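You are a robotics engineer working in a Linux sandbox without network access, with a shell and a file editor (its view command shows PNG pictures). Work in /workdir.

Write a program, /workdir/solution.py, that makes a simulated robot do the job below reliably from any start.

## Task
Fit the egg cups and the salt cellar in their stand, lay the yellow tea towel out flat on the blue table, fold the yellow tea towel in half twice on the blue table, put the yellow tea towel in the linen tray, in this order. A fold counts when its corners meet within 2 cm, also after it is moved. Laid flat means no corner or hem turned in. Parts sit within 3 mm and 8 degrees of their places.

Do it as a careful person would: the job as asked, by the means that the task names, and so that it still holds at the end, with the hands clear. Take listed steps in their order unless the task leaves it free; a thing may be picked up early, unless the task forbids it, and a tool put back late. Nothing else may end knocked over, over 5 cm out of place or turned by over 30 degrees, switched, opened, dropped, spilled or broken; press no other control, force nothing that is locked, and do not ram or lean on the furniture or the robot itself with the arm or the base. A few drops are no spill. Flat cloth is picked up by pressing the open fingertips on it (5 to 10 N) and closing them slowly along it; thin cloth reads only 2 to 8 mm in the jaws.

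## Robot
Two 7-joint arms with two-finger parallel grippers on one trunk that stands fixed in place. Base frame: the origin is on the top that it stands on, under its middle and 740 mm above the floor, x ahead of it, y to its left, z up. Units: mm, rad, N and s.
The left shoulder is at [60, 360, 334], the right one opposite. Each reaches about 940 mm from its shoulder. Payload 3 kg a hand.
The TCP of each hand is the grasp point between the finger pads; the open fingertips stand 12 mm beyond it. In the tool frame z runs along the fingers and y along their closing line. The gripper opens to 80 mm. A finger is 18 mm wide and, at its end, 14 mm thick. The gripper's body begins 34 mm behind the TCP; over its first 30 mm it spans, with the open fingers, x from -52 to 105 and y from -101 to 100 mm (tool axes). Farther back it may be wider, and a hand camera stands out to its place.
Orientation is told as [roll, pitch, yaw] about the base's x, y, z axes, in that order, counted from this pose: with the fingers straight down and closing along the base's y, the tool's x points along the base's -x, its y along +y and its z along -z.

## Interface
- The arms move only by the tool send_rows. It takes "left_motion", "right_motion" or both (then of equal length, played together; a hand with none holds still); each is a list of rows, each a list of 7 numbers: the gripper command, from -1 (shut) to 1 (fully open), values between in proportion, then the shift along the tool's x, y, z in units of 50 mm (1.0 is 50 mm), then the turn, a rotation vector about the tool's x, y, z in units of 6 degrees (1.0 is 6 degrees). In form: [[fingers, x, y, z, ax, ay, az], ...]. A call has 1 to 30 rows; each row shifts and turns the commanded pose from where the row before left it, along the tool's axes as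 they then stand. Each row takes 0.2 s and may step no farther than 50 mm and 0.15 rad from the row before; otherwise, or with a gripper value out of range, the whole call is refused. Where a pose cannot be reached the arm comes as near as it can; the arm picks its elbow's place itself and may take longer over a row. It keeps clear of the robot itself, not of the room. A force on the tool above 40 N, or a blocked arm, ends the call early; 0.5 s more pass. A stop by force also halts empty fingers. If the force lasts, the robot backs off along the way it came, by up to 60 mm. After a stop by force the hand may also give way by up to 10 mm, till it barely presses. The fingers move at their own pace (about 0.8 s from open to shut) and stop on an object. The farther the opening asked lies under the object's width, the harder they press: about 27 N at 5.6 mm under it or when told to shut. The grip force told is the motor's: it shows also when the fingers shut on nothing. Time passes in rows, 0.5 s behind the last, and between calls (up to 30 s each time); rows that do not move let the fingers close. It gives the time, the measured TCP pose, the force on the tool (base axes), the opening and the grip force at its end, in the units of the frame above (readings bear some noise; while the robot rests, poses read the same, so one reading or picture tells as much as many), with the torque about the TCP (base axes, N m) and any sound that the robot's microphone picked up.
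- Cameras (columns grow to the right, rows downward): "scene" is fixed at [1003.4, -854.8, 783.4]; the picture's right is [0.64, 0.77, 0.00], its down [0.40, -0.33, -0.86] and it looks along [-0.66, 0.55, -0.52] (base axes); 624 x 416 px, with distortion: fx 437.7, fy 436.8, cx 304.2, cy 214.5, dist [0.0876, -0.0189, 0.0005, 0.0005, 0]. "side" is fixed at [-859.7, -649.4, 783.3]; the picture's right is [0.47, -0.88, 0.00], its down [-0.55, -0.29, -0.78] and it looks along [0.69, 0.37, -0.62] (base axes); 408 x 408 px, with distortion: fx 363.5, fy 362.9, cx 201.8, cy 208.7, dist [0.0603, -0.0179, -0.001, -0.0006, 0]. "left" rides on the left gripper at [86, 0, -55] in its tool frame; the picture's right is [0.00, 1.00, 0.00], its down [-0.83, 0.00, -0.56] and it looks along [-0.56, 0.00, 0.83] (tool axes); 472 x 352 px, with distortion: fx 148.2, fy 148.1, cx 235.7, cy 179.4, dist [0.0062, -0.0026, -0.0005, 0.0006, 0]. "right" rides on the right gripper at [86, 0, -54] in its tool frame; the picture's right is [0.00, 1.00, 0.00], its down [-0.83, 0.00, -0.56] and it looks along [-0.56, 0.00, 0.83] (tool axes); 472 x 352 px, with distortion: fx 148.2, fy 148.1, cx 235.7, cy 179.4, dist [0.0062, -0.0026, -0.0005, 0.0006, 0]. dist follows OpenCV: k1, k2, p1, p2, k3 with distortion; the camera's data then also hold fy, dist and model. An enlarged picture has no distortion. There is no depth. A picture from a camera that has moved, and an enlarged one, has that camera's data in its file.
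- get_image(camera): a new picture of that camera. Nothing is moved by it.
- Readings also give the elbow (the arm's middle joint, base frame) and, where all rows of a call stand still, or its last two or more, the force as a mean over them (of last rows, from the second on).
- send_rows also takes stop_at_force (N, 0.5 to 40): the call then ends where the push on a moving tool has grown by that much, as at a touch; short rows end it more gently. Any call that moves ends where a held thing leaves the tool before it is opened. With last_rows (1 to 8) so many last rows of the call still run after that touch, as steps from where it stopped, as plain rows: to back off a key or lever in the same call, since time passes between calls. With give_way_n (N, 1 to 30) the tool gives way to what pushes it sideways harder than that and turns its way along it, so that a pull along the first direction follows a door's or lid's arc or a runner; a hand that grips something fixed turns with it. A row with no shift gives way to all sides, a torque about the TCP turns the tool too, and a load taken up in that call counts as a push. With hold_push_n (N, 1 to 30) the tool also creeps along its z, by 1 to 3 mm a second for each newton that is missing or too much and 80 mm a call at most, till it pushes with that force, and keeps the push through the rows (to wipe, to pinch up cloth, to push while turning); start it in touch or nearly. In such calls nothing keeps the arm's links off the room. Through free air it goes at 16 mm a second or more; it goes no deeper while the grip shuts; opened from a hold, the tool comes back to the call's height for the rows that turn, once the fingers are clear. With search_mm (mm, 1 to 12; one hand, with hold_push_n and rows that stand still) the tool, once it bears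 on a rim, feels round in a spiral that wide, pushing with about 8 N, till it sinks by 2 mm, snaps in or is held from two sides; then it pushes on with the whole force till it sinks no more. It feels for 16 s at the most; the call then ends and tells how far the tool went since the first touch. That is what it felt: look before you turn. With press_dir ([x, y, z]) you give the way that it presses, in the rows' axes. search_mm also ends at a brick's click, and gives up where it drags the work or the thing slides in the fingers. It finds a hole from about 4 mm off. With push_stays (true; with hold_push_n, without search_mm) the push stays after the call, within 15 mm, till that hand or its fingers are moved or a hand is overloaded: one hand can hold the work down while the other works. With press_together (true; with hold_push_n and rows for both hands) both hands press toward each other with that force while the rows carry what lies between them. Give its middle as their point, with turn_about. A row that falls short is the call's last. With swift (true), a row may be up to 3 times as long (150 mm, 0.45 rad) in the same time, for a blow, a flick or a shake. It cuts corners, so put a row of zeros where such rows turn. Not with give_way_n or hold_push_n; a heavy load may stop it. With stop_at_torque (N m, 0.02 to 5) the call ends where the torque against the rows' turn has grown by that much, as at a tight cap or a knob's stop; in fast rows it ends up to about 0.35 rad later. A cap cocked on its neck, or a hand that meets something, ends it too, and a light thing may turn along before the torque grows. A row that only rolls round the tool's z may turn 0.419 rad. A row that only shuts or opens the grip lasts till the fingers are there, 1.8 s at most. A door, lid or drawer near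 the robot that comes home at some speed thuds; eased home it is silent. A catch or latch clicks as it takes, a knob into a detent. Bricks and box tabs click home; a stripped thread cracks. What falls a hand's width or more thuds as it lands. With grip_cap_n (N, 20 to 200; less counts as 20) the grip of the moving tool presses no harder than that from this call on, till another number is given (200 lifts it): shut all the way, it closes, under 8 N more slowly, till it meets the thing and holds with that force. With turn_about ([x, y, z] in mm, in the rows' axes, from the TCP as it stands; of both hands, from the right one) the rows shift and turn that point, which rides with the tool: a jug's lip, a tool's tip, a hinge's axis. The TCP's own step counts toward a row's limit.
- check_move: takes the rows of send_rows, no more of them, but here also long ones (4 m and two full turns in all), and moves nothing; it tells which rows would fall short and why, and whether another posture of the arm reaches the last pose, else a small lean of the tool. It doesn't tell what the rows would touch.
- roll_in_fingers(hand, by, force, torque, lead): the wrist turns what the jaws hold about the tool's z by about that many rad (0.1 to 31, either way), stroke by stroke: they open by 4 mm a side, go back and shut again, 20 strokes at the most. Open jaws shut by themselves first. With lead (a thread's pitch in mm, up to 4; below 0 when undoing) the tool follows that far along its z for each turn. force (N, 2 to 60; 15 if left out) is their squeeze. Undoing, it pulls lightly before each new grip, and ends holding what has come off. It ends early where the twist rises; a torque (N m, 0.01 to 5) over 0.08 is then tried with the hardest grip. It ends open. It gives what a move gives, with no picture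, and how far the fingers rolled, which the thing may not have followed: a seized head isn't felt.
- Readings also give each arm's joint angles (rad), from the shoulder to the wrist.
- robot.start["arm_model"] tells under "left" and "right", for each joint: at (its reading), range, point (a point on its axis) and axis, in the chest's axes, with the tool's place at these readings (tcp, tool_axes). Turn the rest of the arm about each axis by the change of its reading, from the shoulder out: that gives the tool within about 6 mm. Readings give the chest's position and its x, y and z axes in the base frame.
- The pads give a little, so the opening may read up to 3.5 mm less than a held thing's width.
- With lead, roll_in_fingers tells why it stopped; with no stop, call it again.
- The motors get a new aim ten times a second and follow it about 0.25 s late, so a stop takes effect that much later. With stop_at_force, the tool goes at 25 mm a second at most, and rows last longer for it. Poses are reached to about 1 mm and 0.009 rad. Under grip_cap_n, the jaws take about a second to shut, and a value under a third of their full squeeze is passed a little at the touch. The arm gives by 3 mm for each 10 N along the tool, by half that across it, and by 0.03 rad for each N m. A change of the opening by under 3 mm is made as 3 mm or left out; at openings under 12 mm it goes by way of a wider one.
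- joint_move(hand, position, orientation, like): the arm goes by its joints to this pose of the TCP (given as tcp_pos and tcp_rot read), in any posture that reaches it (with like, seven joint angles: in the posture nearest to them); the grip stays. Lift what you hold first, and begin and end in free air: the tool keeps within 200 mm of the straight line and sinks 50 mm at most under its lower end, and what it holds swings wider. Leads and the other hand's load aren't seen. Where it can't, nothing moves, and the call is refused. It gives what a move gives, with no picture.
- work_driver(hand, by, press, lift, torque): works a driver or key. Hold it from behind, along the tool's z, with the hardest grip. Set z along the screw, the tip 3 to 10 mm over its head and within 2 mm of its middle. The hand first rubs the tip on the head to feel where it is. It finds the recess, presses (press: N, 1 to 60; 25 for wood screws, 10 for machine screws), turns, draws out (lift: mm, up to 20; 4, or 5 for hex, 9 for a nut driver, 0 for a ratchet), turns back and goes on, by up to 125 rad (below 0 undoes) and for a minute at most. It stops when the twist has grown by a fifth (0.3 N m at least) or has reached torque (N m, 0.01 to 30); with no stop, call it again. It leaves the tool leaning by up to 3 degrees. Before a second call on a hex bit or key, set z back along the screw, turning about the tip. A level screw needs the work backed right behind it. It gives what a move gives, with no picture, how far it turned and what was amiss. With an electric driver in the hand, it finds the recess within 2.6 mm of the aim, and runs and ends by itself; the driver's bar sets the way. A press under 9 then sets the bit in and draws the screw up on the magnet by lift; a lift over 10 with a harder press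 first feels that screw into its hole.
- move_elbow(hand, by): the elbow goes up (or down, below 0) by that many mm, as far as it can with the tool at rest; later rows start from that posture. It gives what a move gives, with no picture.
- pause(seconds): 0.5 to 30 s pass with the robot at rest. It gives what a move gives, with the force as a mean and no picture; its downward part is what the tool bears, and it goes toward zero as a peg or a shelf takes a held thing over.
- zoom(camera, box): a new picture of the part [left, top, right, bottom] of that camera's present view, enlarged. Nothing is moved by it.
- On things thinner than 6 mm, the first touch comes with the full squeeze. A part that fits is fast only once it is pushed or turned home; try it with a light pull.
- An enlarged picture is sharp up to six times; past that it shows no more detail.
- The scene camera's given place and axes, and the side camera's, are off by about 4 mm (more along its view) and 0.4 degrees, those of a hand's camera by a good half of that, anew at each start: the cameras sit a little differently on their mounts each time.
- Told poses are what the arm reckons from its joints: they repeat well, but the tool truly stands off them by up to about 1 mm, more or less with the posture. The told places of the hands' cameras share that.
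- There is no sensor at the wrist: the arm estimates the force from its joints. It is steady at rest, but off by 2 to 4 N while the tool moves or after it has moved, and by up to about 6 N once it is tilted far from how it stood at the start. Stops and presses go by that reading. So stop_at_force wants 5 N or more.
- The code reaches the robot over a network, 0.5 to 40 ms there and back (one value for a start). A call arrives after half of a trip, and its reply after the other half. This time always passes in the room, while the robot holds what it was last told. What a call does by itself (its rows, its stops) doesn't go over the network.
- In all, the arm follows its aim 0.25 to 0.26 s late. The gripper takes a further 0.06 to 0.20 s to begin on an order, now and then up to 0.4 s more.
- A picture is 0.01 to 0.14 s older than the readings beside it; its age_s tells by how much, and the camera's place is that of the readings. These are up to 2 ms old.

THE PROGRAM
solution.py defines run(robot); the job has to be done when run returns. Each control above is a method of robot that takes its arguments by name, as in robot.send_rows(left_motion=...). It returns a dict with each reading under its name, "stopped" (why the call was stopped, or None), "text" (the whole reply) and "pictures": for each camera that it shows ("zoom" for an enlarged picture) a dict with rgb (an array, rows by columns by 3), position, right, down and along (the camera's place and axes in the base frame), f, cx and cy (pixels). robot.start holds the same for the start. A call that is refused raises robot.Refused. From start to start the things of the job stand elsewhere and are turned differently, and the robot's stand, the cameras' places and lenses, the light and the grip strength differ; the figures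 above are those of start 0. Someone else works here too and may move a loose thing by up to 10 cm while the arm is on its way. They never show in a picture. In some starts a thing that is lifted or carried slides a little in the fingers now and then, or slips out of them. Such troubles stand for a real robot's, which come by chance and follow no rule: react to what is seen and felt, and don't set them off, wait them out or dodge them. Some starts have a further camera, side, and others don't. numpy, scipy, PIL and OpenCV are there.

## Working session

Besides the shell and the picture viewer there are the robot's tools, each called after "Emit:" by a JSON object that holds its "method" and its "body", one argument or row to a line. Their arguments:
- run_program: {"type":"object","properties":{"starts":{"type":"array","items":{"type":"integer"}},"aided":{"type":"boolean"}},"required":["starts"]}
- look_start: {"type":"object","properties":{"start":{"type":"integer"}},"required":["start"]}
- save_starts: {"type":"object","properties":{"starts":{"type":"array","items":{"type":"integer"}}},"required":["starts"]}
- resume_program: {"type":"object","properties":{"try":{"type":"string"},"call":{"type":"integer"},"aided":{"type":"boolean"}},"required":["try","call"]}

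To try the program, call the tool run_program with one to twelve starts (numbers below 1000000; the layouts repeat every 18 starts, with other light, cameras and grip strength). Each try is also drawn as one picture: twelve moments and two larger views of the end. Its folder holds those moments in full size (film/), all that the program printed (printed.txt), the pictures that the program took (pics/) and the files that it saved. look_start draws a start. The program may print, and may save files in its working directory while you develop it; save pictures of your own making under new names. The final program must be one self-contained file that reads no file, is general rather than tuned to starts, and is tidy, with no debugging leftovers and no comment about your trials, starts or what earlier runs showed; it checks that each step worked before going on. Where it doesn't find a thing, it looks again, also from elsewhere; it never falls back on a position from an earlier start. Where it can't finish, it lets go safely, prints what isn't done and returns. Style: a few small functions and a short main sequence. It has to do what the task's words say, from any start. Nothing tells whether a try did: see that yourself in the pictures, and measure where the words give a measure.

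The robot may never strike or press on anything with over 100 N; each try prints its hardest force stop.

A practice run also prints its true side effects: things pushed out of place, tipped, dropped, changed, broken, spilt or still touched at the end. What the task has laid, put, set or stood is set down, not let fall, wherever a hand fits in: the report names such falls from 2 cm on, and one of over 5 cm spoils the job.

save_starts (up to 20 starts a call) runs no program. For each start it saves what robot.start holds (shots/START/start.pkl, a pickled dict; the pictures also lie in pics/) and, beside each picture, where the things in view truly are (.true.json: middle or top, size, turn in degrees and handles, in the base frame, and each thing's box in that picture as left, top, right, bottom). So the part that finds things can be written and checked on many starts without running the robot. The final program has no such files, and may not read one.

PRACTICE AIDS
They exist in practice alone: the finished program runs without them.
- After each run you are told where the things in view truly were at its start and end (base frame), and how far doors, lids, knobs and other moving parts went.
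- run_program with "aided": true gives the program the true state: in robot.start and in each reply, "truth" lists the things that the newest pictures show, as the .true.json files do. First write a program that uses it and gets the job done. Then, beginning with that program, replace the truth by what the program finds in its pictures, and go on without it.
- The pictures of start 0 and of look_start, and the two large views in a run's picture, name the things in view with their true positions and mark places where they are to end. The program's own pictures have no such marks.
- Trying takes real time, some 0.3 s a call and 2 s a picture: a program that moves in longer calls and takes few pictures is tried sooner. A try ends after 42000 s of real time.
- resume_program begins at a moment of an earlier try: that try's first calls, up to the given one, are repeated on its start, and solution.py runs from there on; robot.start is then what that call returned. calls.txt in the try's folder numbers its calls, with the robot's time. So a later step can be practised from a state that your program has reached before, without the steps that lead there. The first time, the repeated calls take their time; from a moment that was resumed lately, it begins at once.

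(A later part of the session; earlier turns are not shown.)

View /workdir/dev/v.png

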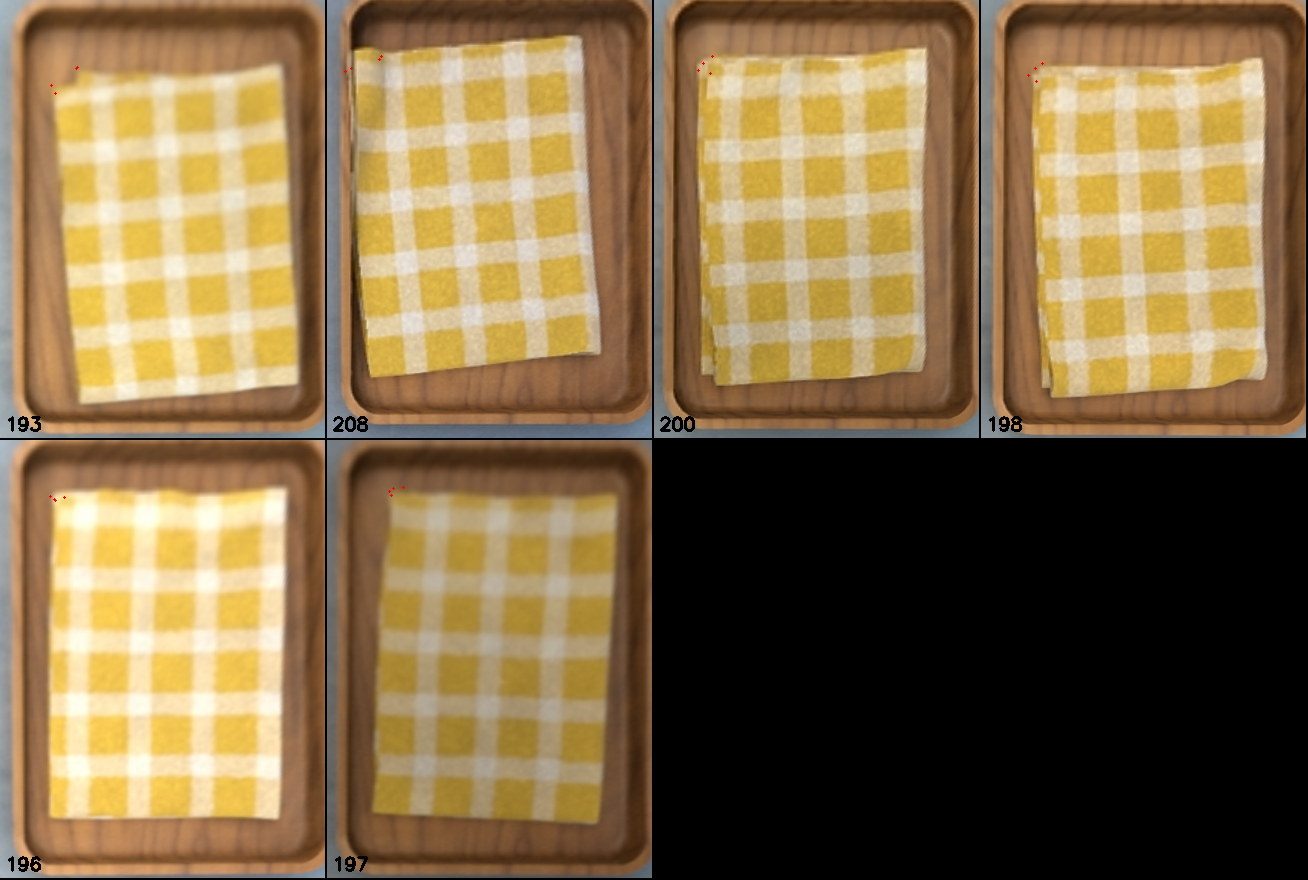

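```bash
cd /workdir/dev; wc parts/*.py; cat parts/f2_towel.py
```

```text
   233   1191   9848 parts/a_motion.py
    99    837   5397 parts/b_arm.py
   130    917   7712 parts/c_vision.py
   128    828   5978 parts/d_table.py
   170   1046   8444 parts/e1_reach.py
   261   1673  12912 parts/e2_parts.py
   288   1661  13864 parts/e3_fit.py
    66    395   3399 parts/f1_tray.py
   633   4110  31668 parts/f2_towel.py
    73    286   2642 parts/g_main.py
  2081  12944 101864 total


# ---------------------------------------------------------------- seeing the towel

TOWEL = np.array([351.0, 511.0])
FRONT, MIDDLE = TABLE_HALF[0], 100.0
EDGE_BLUR = 4.5
RELAYS = 10


class Patch:
    """The points of the table's frame that the towel covers. Corners go: near left, far left, far right, near right."""

    def __init__(self, grid, mask, colour):
        self.points = grid[mask]
        self.area = mask.sum() * (grid[1, 0, 0] - grid[0, 0, 0]) ** 2
        if self.area < 1500:
            raise Trouble("the towel is not to be seen")
        rim = mask & ~ndimage.binary_erosion(mask)
        kernel = disc(int(36 / (grid[1, 0, 0] - grid[0, 0, 0]))).astype(np.float32)
        cover = cv2.filter2D(mask.astype(np.float32), -1, kernel / kernel.sum(), borderType=cv2.BORDER_CONSTANT)
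        self.edge, self.angles = grid[rim], 2 * np.pi * cover[rim]
        self.tips = np.array([self.farthest(way) for way in QUARTERS])
        self.turn = angle_of(across(self.tips[2:].sum(0) - self.tips[:2].sum(0)))
        self.corners = np.array([self.corner(tip, way) for tip, way in zip(self.tips, QUARTERS)])
        self.near, self.far = self.corners[[0, 3]].mean(0), self.corners[[1, 2]].mean(0)
        slope = np.dot(np.dstack(np.gradient(ndimage.gaussian_filter(colour[..., 1], 1)))[mask], [1, 1j])
        self.weave = slope ** 4 / np.maximum(abs(slope), 1e-6) ** 2

    def farthest(self, way, sharpness=0.0, foot=None):
        """The end that lies farthest along a way, with a gain for being pointed; given an arm's foot, within its reach."""
        beyond = 0.0 if foot is None else np.maximum(0, abs(length(self.edge - foot) - 470) - 280)
        return self.edge[np.argmax(self.edge @ unit(way) - sharpness * self.angles - 3 * beyond)]

    def corner(self, tip, way):
        """Where the two edges beside a tip would meet."""
        local = turned(self.edge - tip, -self.turn) * way
        beside = (local > -20) & (abs(local[:, ::-1] + 55) < 30)
        return tip + turned(way * (local * beside).sum(0) / np.maximum(beside.sum(0), 1), self.turn)

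    def inward(self, tip):
        return unit(self.points[length(self.points - tip) < 50].mean(0) - tip)

    def brink(self, point, inward):
        """Where the line along which a way leads in through a point crosses the edge."""
        beside = self.edge[abs((self.edge - point) @ across(inward)) < 10] - point
        return point + inward * np.percentile((beside @ inward)[beside @ inward < 40], 50)

    def checks(self, point):
        """The way that the checks run round a point, as a complex number of four times that angle."""
        return np.exp(1j * np.angle(self.weave[length(self.points - point) < 42].sum()))

    def misfits(self, size):
        """How far the corners lie from those of such a rectangle, as much of it as is over the table."""
        corners = self.corners.copy()
        for far, near in ((1, 0), (2, 3)):
            side = corners[far] - corners[near]
            corners[far] += unit(side) * max(0.0, size[0] - length(side)) * (self.tips[far, 0] > FRONT - 6)
        corners, ideal = corners - corners.mean(0), QUARTERS * size / 2
        turn = np.arctan2((across(ideal) * corners).sum(), (ideal * corners).sum())
        return length(turned(ideal, turn) - corners)

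    def misfit(self, size):
        return self.misfits(size).max()

    def flaws(self):
        """How much is amiss at each corner of the towel, laid out."""
        return np.maximum(self.misfits(TOWEL), length(self.tips - self.corners))

    def is_flat(self):
        sides = length(self.corners - np.roll(self.corners, 1, axis=0))
        whole = (sides > np.tile(TOWEL[::-1], 2) - 12).all() and self.area > 0.95 * TOWEL.prod()
        return whole and self.flaws().max() < 9.5 and self.tips[:, 0].max() < FRONT - 4


def towel_in(views, table):
    grid = lattice((-160, -330), (FRONT - 1, 560), 2.0)
    colour, seen = top_view(views, lifted(table.at(grid), 3.0))
    free = seen & (inside(grid, *table.tray, TRAY_HALF) < -5) & (inside(table.at(grid), *table.stand, STAND.half) < -8)
    yellow = (free & (colour[..., 1] > 0.6) & (colour[..., 2] > 0.25)).astype(np.uint8)
    cloth = (free & (colour[..., 1] > 0.25)).astype(np.uint8) & cv2.dilate(yellow, disc(14))
    return Patch(grid, main_part(cv2.morphologyEx(cloth, cv2.MORPH_OPEN, disc(1)), yellow), colour)


def front_edge(view, table):
    """A point of the table's front edge, from where a view shows it bare; or None."""
    grid = lattice((FRONT - 26, -260), (FRONT + 26, 460), 1.0)[:, ::6]
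    colour, seen = view.sample(lifted(table.at(grid)))
    grid, warmth = grid[:, seen.all(0)], colour[:, seen.all(0), 1]
    inner, outer = warmth[:6].mean(0), warmth[-6:].mean(0)
    bare = (inner < inner.min(initial=0.1) + 0.15) & (outer > inner + 0.35)
    if bare.sum() > 6:
        widths = np.clip((outer - warmth)[:, bare] / (outer - inner)[bare], 0, 1).sum(0)
        return np.median(grid[0, bare] + np.outer(widths - EDGE_BLUR, (1, 0)), axis=0)
    return None


def towel_on_table(rig, table, hands=HANDS):
    """The towel, as those hands see it from where they are."""
    views = []
    for h in hands:
        y = table.of(rig.aim[h])[1]
        field = [(x, y + SIDE[h] * dy) for x in (-110, 400) for dy in (-215 if len(hands) > 1 else -290, 150)]
        views.append(look(rig, h, lifted(table.at(field))))
        views[-1].position[:2] -= turned(rig.camera_error[h], rig.aim[h][3])
    points = [point for point in (front_edge(view, table) for view in views) if point is not None]
    if len(points) == 2 and points[0][1] - points[1][1] > 300:
        table.set_front(*points)
    return towel_in(views, table)


def check_cameras(rig, table):
    """Finds how far off the hands' cameras see the towel under them, from two looks with a quarter turn between."""
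    first = dict(rig.aim)
    windows = {h: lifted(lattice(p[:2] - 60, p[:2] + 60, 1.0), 3.0) for h, p in first.items()}

    def checks():
        return {h: look(rig, h, w[::20, ::20].reshape(-1, 3)).sample(w)[0][..., 1].copy() for h, w in windows.items()}

    before = checks()
    rig.go({h: [table.pose(h, table.of(p), p[2], p[3] - table.angle + np.pi / 2)] for h, p in first.items()})
    for h, after in checks().items():
        match = cv2.matchTemplate(after, before[h][14:-14, 14:-14], cv2.TM_CCOEFF_NORMED)
        weights = np.maximum(0, match - match.max() + 0.02)
        shift = turned(np.array(ndimage.center_of_mass(weights)) - 14, -first[h][3])
        if match.max() > 0.7:
            rig.camera_error[h] = -(shift + across(shift)) / 2
    rig.go({h: [p] for h, p in first.items()})


def survey(rig, table, hands=HANDS, middle=MIDDLE):
    """Looks down on the towel from over its two ends."""
    lift(rig, table, hands, 130)
    goals = {h: table.pose(h, (190, middle + 215 * SIDE[h]), 300, -SIDE[h] * np.pi / 2) for h in hands}
    for h in hands:
        if length(rig.aim[h][:2] - goals[h][:2]) > 450 or length(rig.aim[h][4:]) > 0.3:
            hover(rig, table, h, table.of(goals[h]), 300, -SIDE[h] * np.pi / 2)
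    rig.go({h: [goal] for h, goal in goals.items()})
    straighten(rig, table, hands)
    return towel_on_table(rig, table, hands)


def towel_in_heap(rig, table):
    """The towel as the right hand sees it beside the table."""
    grid = lattice((-400, -1300), (420, -450), 3.0)
    colour, seen = look(rig, "right").sample(lifted(table.at(grid), 6.0))
    colour = colour - np.median(colour[seen], axis=0) * [0, 1, 1]
    yellow = (seen & (colour[..., 1] > 0.05) & (colour[..., 2] > 0.2)).astype(np.uint8)
    yellow = cv2.morphologyEx(yellow, cv2.MORPH_OPEN, disc(1))
    return Patch(grid, main_part(cv2.morphologyEx(yellow, cv2.MORPH_CLOSE, disc(6)), yellow), colour)


# ---------------------------------------------------------------- handling the towel

def pinch(rig, table, spots, opening, layers=1, roll=0.0, sweep=0.0, wary=False, rise=39.0):
    """Presses the open fingertips on the cloth, closes them slowly and lifts it a little. Tells which hands missed.

    Each hand has a spot: its point, and the way along which it closes. With roll, the finger that this way
    points from is the lower one; with sweep, the other one does that much more of the closing. Fingers that have
    shut while rubbing on the table often hold feebly, and are shut anew just above it.
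    """
    poses, above, drift = {}, {}, {}
    for h, (point, way) in spots.items():
        yaw = wrap(angle_of(way) + np.pi / 2, rig.aim[h][3] - table.angle, np.pi)
        poses[h], above[h] = table.pose(h, point, 15, yaw), [table.pose(h, point, 100, yaw)]
        poses[h][2] = tip_drop(poses[h]) + 3.0 + 1.2 * layers
        poses[h][4:] += roll * way @ table.axes
        drift[h] = lifted(sweep / 2 * way @ table.axes)
        rig.opening[h] = opening
    rig.go(above)
    rig.raise_elbows(poses)
    if wary:
        rig.move({h: [p] for h, p in poses.items()}, stop_at_force=10.0)
    else:
        rig.go({h: [shifted(p, dz=25)] for h, p in poses.items()}, step=20.0)
        rig.move({h: [p] for h, p in poses.items()}, step=6.0)
    for depth in (2.3, 1.2, 0.6):
        rig.press(poses, depth)
        if not rig.jaws({h: [*np.linspace(rig.opening[h], min(rig.opening[h], 12), 7)[1:], 0, 0] for h in poses}, drift):
            break
    rig.opening.update(dict.fromkeys(poses, 0.0))
    rig.rise(poses, 3)
    for _ in range(2):
        slack = [h for h in poses if rig.width(h) > 1.2 and not rig.holds(h, 12.0)]
        if slack:
            rig.jaws({h: [rig.width(h) + 4.5] for h in slack})
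            rig.grip(slack, 0.0)
    rig.rise(poses, rise)
    return [h for h in poses if not rig.holds(h, 2.8)]


def pinch_tip(rig, table, hand, patch, tip, depth, wish):
    """Takes a pointed end of the towel by one of its two hems, with the hand's heading as near to a wish as may be."""
    inward, angle = patch.inward(tip), patch.angles[length(patch.edge - tip).argmin()]
    point = np.minimum(tip + depth * inward, (FRONT - 12, table.tray[0][1] - TRAY_HALF[1] - 48))
    yaws = [angle_of(inward) + side * angle / 2 + back for side in (-1, 1) for back in (0, np.pi)]
    yaw = min(yaws, key=lambda y: strain(hand, table.pose(hand, point, 15, y)) + abs(wrap(y - wish)))
    way = across(heading(yaw)) * np.sign(across(heading(yaw)) @ inward)
    rig.opening[hand] = 50.0
    rig.go({hand: [table.pose(hand, point, 130, yaw)]})
    return not pinch(rig, table, {hand: (point, way)}, 50.0, roll=0.025)


def take_tip(rig, table, hand, way, middle, patch=None, toward=None):
    """Takes the end of the towel that lies farthest along a way, a little deeper after each miss."""
    for depth in (24.0, 28.0, 33.0, 39.0):
        patch = patch or survey(rig, table, [hand], middle)
        tip = patch.farthest(way, 22.0, table.of(SHOULDER[hand]))
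        if pinch_tip(rig, table, hand, patch, tip, depth, -SIDE[hand] * np.pi / 2 if toward is None else angle_of(toward - tip)):
            return
        let_go(rig, table, [hand])
        patch = None
    raise Trouble("a corner of the towel cannot be picked up")


def hold(rig, table):
    """The middle, the span and the turn of the line between the hands."""
    left, right = table.of(rig.aim["left"]), table.of(rig.aim["right"])
    return (left + right) / 2, length(left - right), wrap(angle_of(left - right) - np.pi / 2)


def check_hold(rig, hands=HANDS):
    if not all(rig.holds(h) for h in hands):
        raise Trouble("the towel slipped out of the fingers")


def stretch(rig, table, most):
    """Draws the hands apart till the towel is taut. Tells their span."""
    centre, span, turn = hold(rig, table)
    z = rig.aim["left"][2]
    rig.move({h: [p] for h, p in table.pair(centre, span + 10, z, turn).items()}, step=3.0)
    rig.move({h: [p] for h, p in table.pair(centre, most, z, turn).items()}, step=10.0, stop_at_force=6.0)
    check_hold(rig)
    return hold(rig, table)[1]


def lay(rig, table, span, profile, y=MIDDLE, step=32.0):
    """Takes the hands, side by side, through a list of x and z."""
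    follow(rig, [table.pair(np.array([x, y]), span, z) for x, z in profile], step)
    check_hold(rig)


def let_go(rig, table, hands=HANDS, opening=40.0, away=(0.0, 0.0)):
    """Lowers the hands that hold the towel, opens them, draws them away and lifts them."""
    held = [h for h in hands if rig.holds(h) and rig.aim[h][2] > 46]
    if held:
        rig.go({h: [np.r_[p[:3], rig.aim[h][3], p[4:]]] for h in held
                for p in [table.pose(h, table.of(rig.aim[h]), 45, rig.aim[h][3] - table.angle)]}, step=30.0)
    rig.grip(hands, opening)
    if any(away):
        rig.shift(hands, *np.array(away) @ table.axes, 15, step=24.0)
    lift(rig, table, hands, 130)


# ---------------------------------------------------------------- laying the towel out

def fetch_towel(rig, table):
    """Takes the towel from its heap, by the end that is nearest to the blue table, and draws it onto that."""
    hand = "right"
    foot = table.of(SHOULDER[hand])
    for attempt in range(6):
        spot = np.array([20.0 - 60 * (attempt % 3), -830.0])
        if not hover(rig, table, hand, spot, 330, angle_of(spot - foot)):
            continue
        heap = towel_in_heap(rig, table)
        from_middle = heap.edge - heap.points.mean(0)
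        awkward = np.maximum(0, abs(length(heap.edge - foot) - 450) - 220)
        tip = heap.edge[np.argmax(length(from_middle) + 0.6 * from_middle @ unit((1.0, 1.0)) - 3 * awkward)]
        inward = heap.inward(tip)
        point = tip + (24 + 8 * attempt) * inward
        radial = angle_of(point - foot)
        yaw = radial + np.clip(wrap(angle_of(inward) - radial, 0, np.pi), -0.6, 0.6)
        rig.go({hand: [table.pose(hand, point, 170, yaw)]})
        if not pinch(rig, table, {hand: (point, across(heading(yaw)))}, 56.0, layers=2, wary=True) and carry_over(rig, table):
            return let_go(rig, table, [hand], 80.0, (-45.0, 0.0))
        rig.grip([hand], 56.0)
        lift(rig, table, [hand], 200)
    raise Trouble("the towel cannot be picked up")


def carry_over(rig, table):
    """Lifts the towel clear of everything, and draws it over the front edge. Tells whether it came off its heap."""
    hand = "right"
    out, radius = heading(bearing(hand, rig.aim[hand])), length(rig.aim[hand][:2] - SHOULDER[hand][:2])
    lift(rig, table, [hand], 200)
    rig.go({hand: [pose(SHOULDER[hand][:2] + out * r, z, rig.aim[hand][3], out * lean)
                   for r, z, lean in ((max(340, radius - 60), 480, 0.1), (400, 740, 0.5))]})
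    if not rig.holds(hand):
< truncated lines 301-344 >
        take_tip(rig, table, "right", (0.25, -1.0), 235.0, tail)
        lift(rig, table, ["right"], 120)
        follow(rig, [table.pair(np.array([190.0, MIDDLE]), 320, 370)])
        rig.raise_elbows()
        span = stretch(rig, table, 580)
        if span > 550:
            return span
        lay_flaps(rig, table, span)
        let_go(rig, table)
        patch, way = survey(rig, table), (1.0, 0.3 - 0.6 * (attempt % 2))
    raise Trouble("two corners of the towel cannot be got")


def hold_long_edge(rig, table, span):
    """Lays the towel down as it hangs from its diagonal, and takes the upper of its two flaps by the long edge."""
    lay_flaps(rig, table, span)
    patch = towel_in(fixed_views(rig, square(table.at((220, MIDDLE)), 230, 0)), table)
    ways = {h: (0.9, 0.45 * SIDE[h]) for h in HANDS}
    tips = {h: patch.farthest(ways[h], 22.0) for h in HANDS}
    overlap = patch.checks((tips["left"] + tips["right"]) / 2 - [130, 0])
    hand = min(HANDS, key=lambda h: abs(patch.checks(tips[h] - [48, -14 * SIDE[h]]) - overlap))
    let_go(rig, table, [hand])
    take_tip(rig, table, hand, ways[hand], MIDDLE, toward=table.of(rig.aim[OTHER[hand]]))
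    check_hold(rig)


def lay_out(rig, table, inward):
    """Lets the towel hang from the long edge between the hands, and lays it down by drawing it along."""
    lift(rig, table, HANDS, 90)
    for z in (230, 390)[int(hold(rig, table)[0][0] > 190):]:
        follow(rig, [table.pair(np.array([200.0, MIDDLE]), min(hold(rig, table)[1], 430), z)])
        straighten(rig, table)
    span = stretch(rig, table, 496) - 14
    if span < 405:
        raise Trouble("the hands do not hold the long edge of the towel")
    if inward:
        lay(rig, table, span, [(FRONT + 50, 390), (FRONT + 50, 190), (FRONT - 15, 165), (85, 60), (40, 30), (25, 22)])
    else:
        lay(rig, table, span, [(0, 390), (-20, 355), (30, 318), (292, 50), (320, 22)])
    rig.grip(HANDS, 30.0)
    rig.rise(HANDS, 30)


def pinch_corners(rig, table, patch, far):
    """Takes the two near or the two far corners. A hand that misses looks again and tries a little farther in."""
    ends = dict(zip(HANDS, (1, 2) if far else (0, 3)))
    along = unit(patch.tips[ends["right"]] - patch.tips[ends["left"]])
    inward, hands = across(along) * (-1 if far else 1), HANDS
    for deeper in (0, 5, 12):
        spots = {h: (patch.tips[ends[h]] + SIDE[h] * along * (14 + deeper) + inward * (21 + deeper), inward) for h in hands}
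        rig.go({h: [table.pose(h, spots[h][0], 130, angle_of(along * SIDE[h]))] for h in hands})
        hands = pinch(rig, table, spots, 50.0 + deeper, roll=0.025)
        if not hands:
            return True
        let_go(rig, table, hands)
        patch = survey(rig, table, hands)
    let_go(rig, table)
    return False


def press_corners(rig, table, patch):
    """Strokes down the corners that curl up, from within. Tells whether there were any."""
    curled = length(patch.tips - patch.corners) > 5
    for ends in ((1, 2), (0, 3)):
        paths = {h: [table.pose(h, patch.corners[k] + turned(unit(QUARTERS[k]), patch.turn) * out, 15, -SIDE[h] * np.pi / 2)
                     for out in (-52, -18, -6)] for h, k in zip(HANDS, ends) if curled[k]}
        for h, path in paths.items():
            rig.opening[h] = 0.0
            for p, z in zip(path, (11, 9, 3.5)):
                p[2] = tip_drop(p) + z
        if paths:
            rig.go({h: [table.pose(h, table.of(path[0]), 100, -SIDE[h] * np.pi / 2)] for h, path in paths.items()})
            rig.go({h: path[:1] for h, path in paths.items()}, step=22.0)
            rig.move({h: path[1:] for h, path in paths.items()}, step=7.0)
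            rig.press(paths, 1.2)
            rig.rise(paths, 35)
            rig.opening.update(dict.fromkeys(paths, 40.0))
            lift(rig, table, paths, 130)
    return curled.any()


def flatten(rig, table, patch, way):
    """Lays the towel out flat, however it lies on the table. An edge comes out best by trailing behind the other."""
    if patch.area < 0.85 * TOWEL.prod() or patch.misfit(TOWEL) > 45:
        hold_long_edge(rig, table, hold_corners(rig, table, patch, way))
        lay_out(rig, table, True)
    patch = survey(rig, table)
    if patch.area > 0.8 * TOWEL.prod():
        check_cameras(rig, table)
        patch = towel_on_table(rig, table)
    held, run = True, 0
    for _ in range(RELAYS):
        if patch.is_flat() or patch.area < 0.8 * TOWEL.prod():
            break
        flaws = patch.flaws()
        far = (flaws[::3].max() > min(11, flaws[1:3].max()) or run < -1) if held else run < 0
        run = max(run, 0) + 1 if far else min(run, 0) - 1
        held = pinch_corners(rig, table, patch, far)
        if held:
            lay_out(rig, table, not far or run % 3 == 0)
        patch = survey(rig, table)
        if not patch.is_flat() and patch.flaws().max() < 19 and press_corners(rig, table, patch):
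            patch = survey(rig, table)
    if not patch.is_flat():
        raise Trouble("the towel does not lie flat")
    return patch


# ---------------------------------------------------------------- folding the towel and putting it away

ONCE_FOLDED, TWICE_FOLDED = np.array([257.0, 355.0]), np.array([256.0, 179.0])
SLANT = 0.13
TRAY_BEHIND = np.array([3.0, 95.0, np.pi / 2])


def pinch_middle(rig, table, patch):
    """Takes the flat towel by the line that halves it, with the left hand near and the right one far."""
    way, hands = unit(patch.far - patch.near), HANDS
    ends = {"left": patch.brink(patch.near, way), "right": patch.brink(patch.far, -way)}
    follow(rig, [table.pair((patch.near + patch.far) / 2, TOWEL[0] - 28, 200, turn) for turn in (0.4, 0.8, 1.2, 1.57)])
    for inset in (14, 18, 22):
        hands = pinch(rig, table, {h: (ends[h] + SIDE[h] * inset * way, across(way)) for h in hands}, 58.0)
        if not hands:
            return
        let_go(rig, table, hands, 58.0)
    raise Trouble("the towel cannot be picked up by its middle")


def hang_over_edge(rig, pair, centre, turn, z, y):
    """Takes the towel, hanging, out beyond the front edge, and turns it to face that. pair gives the hands' poses."""
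    rig.raise_elbows()
    out = np.array([FRONT + 55, y])
    follow(rig, [pair(centre + (out - centre) * k * k, z, turn * (1 - k)) for k in np.linspace(0, 1, 7)[1:]], 40.0)
    rig.raise_elbows()
    check_hold(rig)


def fold_once(rig, table, patch):
    """Lets the towel hang from its middle, and draws it in over the front edge till just one corner stands over."""
    pinch_middle(rig, table, patch)
    (centre, span, turn), y = hold(rig, table), max(table.of(holes_of(table.stand, CUP))[:, 1].max() + 292, -10.0)

    def pair(xy, z, turn):
        return table.pair(xy, span + 2, z, turn)

    follow(rig, [pair(centre, z, turn) for z in (128, 300)])
    hang_over_edge(rig, pair, centre, turn, 300, y + 30)
    follow(rig, [pair((FRONT + 55, y + 30), 135, 0.0)] + [pair((143, y) + out * heading(SLANT), z, SLANT)
                                                          for out, z in ((215, 110), (72, 55), (20, 30), (0, 22))], 28.0)
    check_hold(rig)
    rig.grip(HANDS, 24.0)
    rig.shift(HANDS, *-36 * heading(SLANT + table.angle), 14, step=10.0)
    patch = survey(rig, table, middle=y + 10)
    if patch.misfit(ONCE_FOLDED) > 10:
        raise Trouble("the first fold is not true")
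    return patch


def edge_pose(table, x, y, z, opening):
    """A pose of the right hand from beyond the front edge, with the tip of its lower finger at that point."""
    xy = table.at((FRONT + x, y))
    p = pose(xy, z, wrist_yaw("right", xy, np.pi / 2 + table.angle), -0.74 * table.axes[0])
    return shifted(p, *axes_of(p) @ [0.0, opening / 2, -12.0])


def grip_edge(rig, table, y):
    """Takes all the layers of the edge that stands over, by their faces."""
    hand = "right"
    joints, costs = present_space(rig, table, hand).best_postures(edge_pose(table, 30, y, 90, 80)[None, None])
    if not np.isfinite(costs[0]) or not travel(rig, table, hand, joints[0]):
        raise Trouble("the right arm cannot get to the table's edge")
    rig.opening[hand] = 80.0
    rig.go({hand: [edge_pose(table, 64, y, 15, 80)]})
    rig.go({hand: [edge_pose(table, x, y, -36, 80) for x in (53, 8)]}, step=15.0)
    rig.go({hand: [edge_pose(table, x, y, z, 80) for x, z in ((6, 3), (0, 8))]}, step=6.0)
    rig.jaws({hand: [70, 60, 50, 40, 30, 20, 12]}, {hand: axes_of(rig.aim[hand])[:, 1] / 2})
    rig.grip([hand], 0.0)


def take_right_edge(rig, table, patch, layers, inset):
    """Takes the folded towel by its right edge. The left hand scoops up the corner at which the fold ties its layers."""
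    for deeper in (0, 4, -2, 8):
        rest(rig, table, "right")
        far, near = patch.corners[2:]
        along = unit(far - near)
        point = patch.brink(near + 22 * along, across(along)) + (9 + deeper) * across(along)
        rig.go({"left": [table.pose("left", point, 200, 0.0)]})
        if not pinch(rig, table, {"left": (point, across(along))}, 42.0, layers, roll=0.09, sweep=-1.0, rise=17.0):
            grip_edge(rig, table, far[1] + inset)
            break
        let_go(rig, table, ["left"], 24.0)
        patch = survey(rig, table, middle=patch.near[1])
    check_hold(rig)
    return patch


def fold_again(rig, table, patch):
    """Carries the right edge of the doubled towel over onto its left one; the right hand turns over with it."""
    near_left, far_left, _, near_right = take_right_edge(rig, table, patch, 2, 16.0).corners
    first, turn = dict(rig.aim), angle_of(-across(near_left - near_right))
    grips = {h: turned(table.of(first[h]) - near_right, -turn) for h in HANDS}
    ends = {"left": lifted(near_left + turned(grips["left"] * [1, -1] + (0, 23), turn), 22.0),
            "right": lifted(near_left + (grips["right"][0] + 3) * unit(far_left - near_left) - 18 * across(heading(turn)), 25.0)}
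    shares = np.linspace(0, 1, 13)[1:]
    arch = 150 * (1 - abs(2 * shares - 1) ** 1.4) ** (1 / 1.4)
    paths = {}
    for h, lean in (("left", (0.0, 0.0)), ("right", (-0.65, 0.2))):
        last = pose(table.at(ends[h][:2]), ends[h][2], first[h][3], np.array(lean) @ table.axes)
        paths[h] = first[h] + shares[:, None] * (last - first[h])
        paths[h][:, 2] += arch * (0.92 if h == "left" else 1.0)
    paths["right"][:, 3] -= np.interp(shares, (0, 0.2, 0.7, 1), (0, 1.1, 1.7, 2.7))
    rig.go(paths, 24.0)
    check_hold(rig)
    rig.jaws({"left": [24.0], "right": [16.0]})
    away = np.r_[45 * table.axes[0], 15.0, 0.0, 0.25 * table.axes[0]]
    rig.go({"right": [rig.aim["right"] + away], "left": [shifted(rig.aim["left"], dz=30)]}, 14.0)
    rest(rig, table, "left")
    return twice_folded(rig, table)


def twice_folded(rig, table):
    patch = survey(rig, table)
    if patch.misfit(TWICE_FOLDED) > 13:
        raise Trouble("the second fold is not true")
    return patch


def draw_to_edge(rig, table, patch):
    """Sets the fingertips on the folded towel, by its fold, and draws it along till that stands over the front edge."""
    hand, (far, near) = "right", patch.corners[2:]
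    along = unit(far - near)
    low = table.pose(hand, near + 165 * along + 18 * across(along), 21, angle_of(across(along)))
    rig.opening[hand] = 44.0
    rig.go({hand: [shifted(low, dz=70)]})
    rig.go({hand: [low]}, step=18.0)
    rig.press([hand], 1.6)
    way = (FRONT + 48 - TWICE_FOLDED[0] - near[0]) * along @ table.axes
    rig.move({hand: [rig.aim[hand] + [*way, -0.3, -0.08, 0.0, 0.0]]}, step=5.0)
    rig.rise([hand], 40)


def load_tray(rig, table):
    """Brings the tray up behind the folded towel, lets that hang from its fold and draws it in over the rim."""
    slide_tray(rig, table, (135.0, 430.0, 0.1), (128.0, 425.0, 1.4), (45.0, 408.0, 1.4), (12.0, 260.0, 1.5), TRAY_BEHIND)
    take_right_edge(rig, table, twice_folded(rig, table), 3, 22.0)
    (centre, span, turn), (middle, angle) = hold(rig, table), table.tray
    aside = 114 - span / 2

    def pair(xy, z, turn):
        way = heading(np.pi / 2 + turn)
        lean = np.interp(z, (35, 90, 225), (0.22, 0.32, 0.5)) * (way + 0.9 * across(way))
        return {"left": table.pose("left", xy + way * (span - 5) / 2, z, turn - np.pi / 2, True, -0.2 * way),
                "right": table.pose("right", xy - way * (span - 5) / 2, z, turn, True, lean)}

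    follow(rig, [pair(centre + (-20, 70), 225, turn)], 30.0)
    hang_over_edge(rig, pair, centre + (-20, 70), turn, 225, middle[1] + aside)
    follow(rig, [pair((x, middle[1] + aside), z, 0.0) for x, z in ((FRONT + 55, 93), (FRONT - 10, 75), (270, 55), (190, 60))], 28.0)
    follow(rig, [pair(middle + turned((aside, inward), angle), z, angle - np.pi / 2)
                 for inward, z in ((-145, 75), (-80, 85), (10, 70), (49, 48), (62, 34))], 20.0)
    check_hold(rig)
    rig.jaws({"left": [30.0], "right": [56.0]})
    rig.rise(HANDS, 36)
    rig.shift(HANDS, *70 * table.axes[0], 80)


def towel_in_tray(view, table):
    """The towel in and round the tray, in the tray's frame. It is told from the wood by being lighter."""
    grid = lattice(-TRAY_HALF - 60, TRAY_HALF + 60, 1.5)
    colour, seen = top_view([view], lifted(table.at(table.tray[0] + turned(grid, table.tray[1])), TRAY_FLOOR + 4))
    green, warm = colour[..., 0] + colour[..., 2] / 3, seen & (colour[..., 1] > 0.25)
    yellow = cv2.morphologyEx((warm & (colour[..., 1] > 0.6) & (colour[..., 2] > 0.5)).astype(np.uint8), cv2.MORPH_OPEN, disc(3))
    wood = warm & (inside(grid, 0, 0, TRAY_HALF) > 0) & (cv2.dilate(yellow, disc(12)) == 0)
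    light = warm & (green > (np.median(green[yellow > 0]) + np.median(green[wood])) / 2) if yellow.any() else yellow > 0
    cloth = (light.astype(np.uint8) | yellow) & cv2.dilate(yellow, disc(30))
    return Patch(grid, main_part(cv2.morphologyEx(cloth, cv2.MORPH_OPEN, disc(2)), yellow), colour)


def check_tray(rig, table):
    rest(rig, table, "right")
    patch = towel_in_tray(see_tray(rig, table), table)
    if (abs(patch.points) > TRAY_HALF).any() or patch.misfit(TWICE_FOLDED) > 11:
        raise Trouble("the towel does not lie folded within the tray")


def empty_tray(rig, table):
    """Draws the towel out of the tray, if it is there, and leaves it on the table."""
    for _ in range(3):
        rest(rig, table, "right")
        view = see_tray(rig, table)
        try:
            points = towel_in_tray(view, table).points
        except Trouble:
            return
        points = points[(abs(points) < TRAY_HALF - 35).all(1)]
        if len(points) < 100:
            return
        point = table.tray[0] + turned(nearest(points, points.mean(0)), table.tray[1])
        rig.go({"left": [table.pose("left", point, 170, -np.pi / 2)]})
        if not pinch(rig, table, {"left": (point, np.array([1.0, 0.0]))}, 50.0, layers=6, wary=True):
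            rig.go({"left": [table.pose("left", xy, z, -np.pi / 2, True) for xy, z in ((point, 480), ((290, -60), 480), ((290, -60), 130))]})
        let_go(rig, table, ["left"])
```

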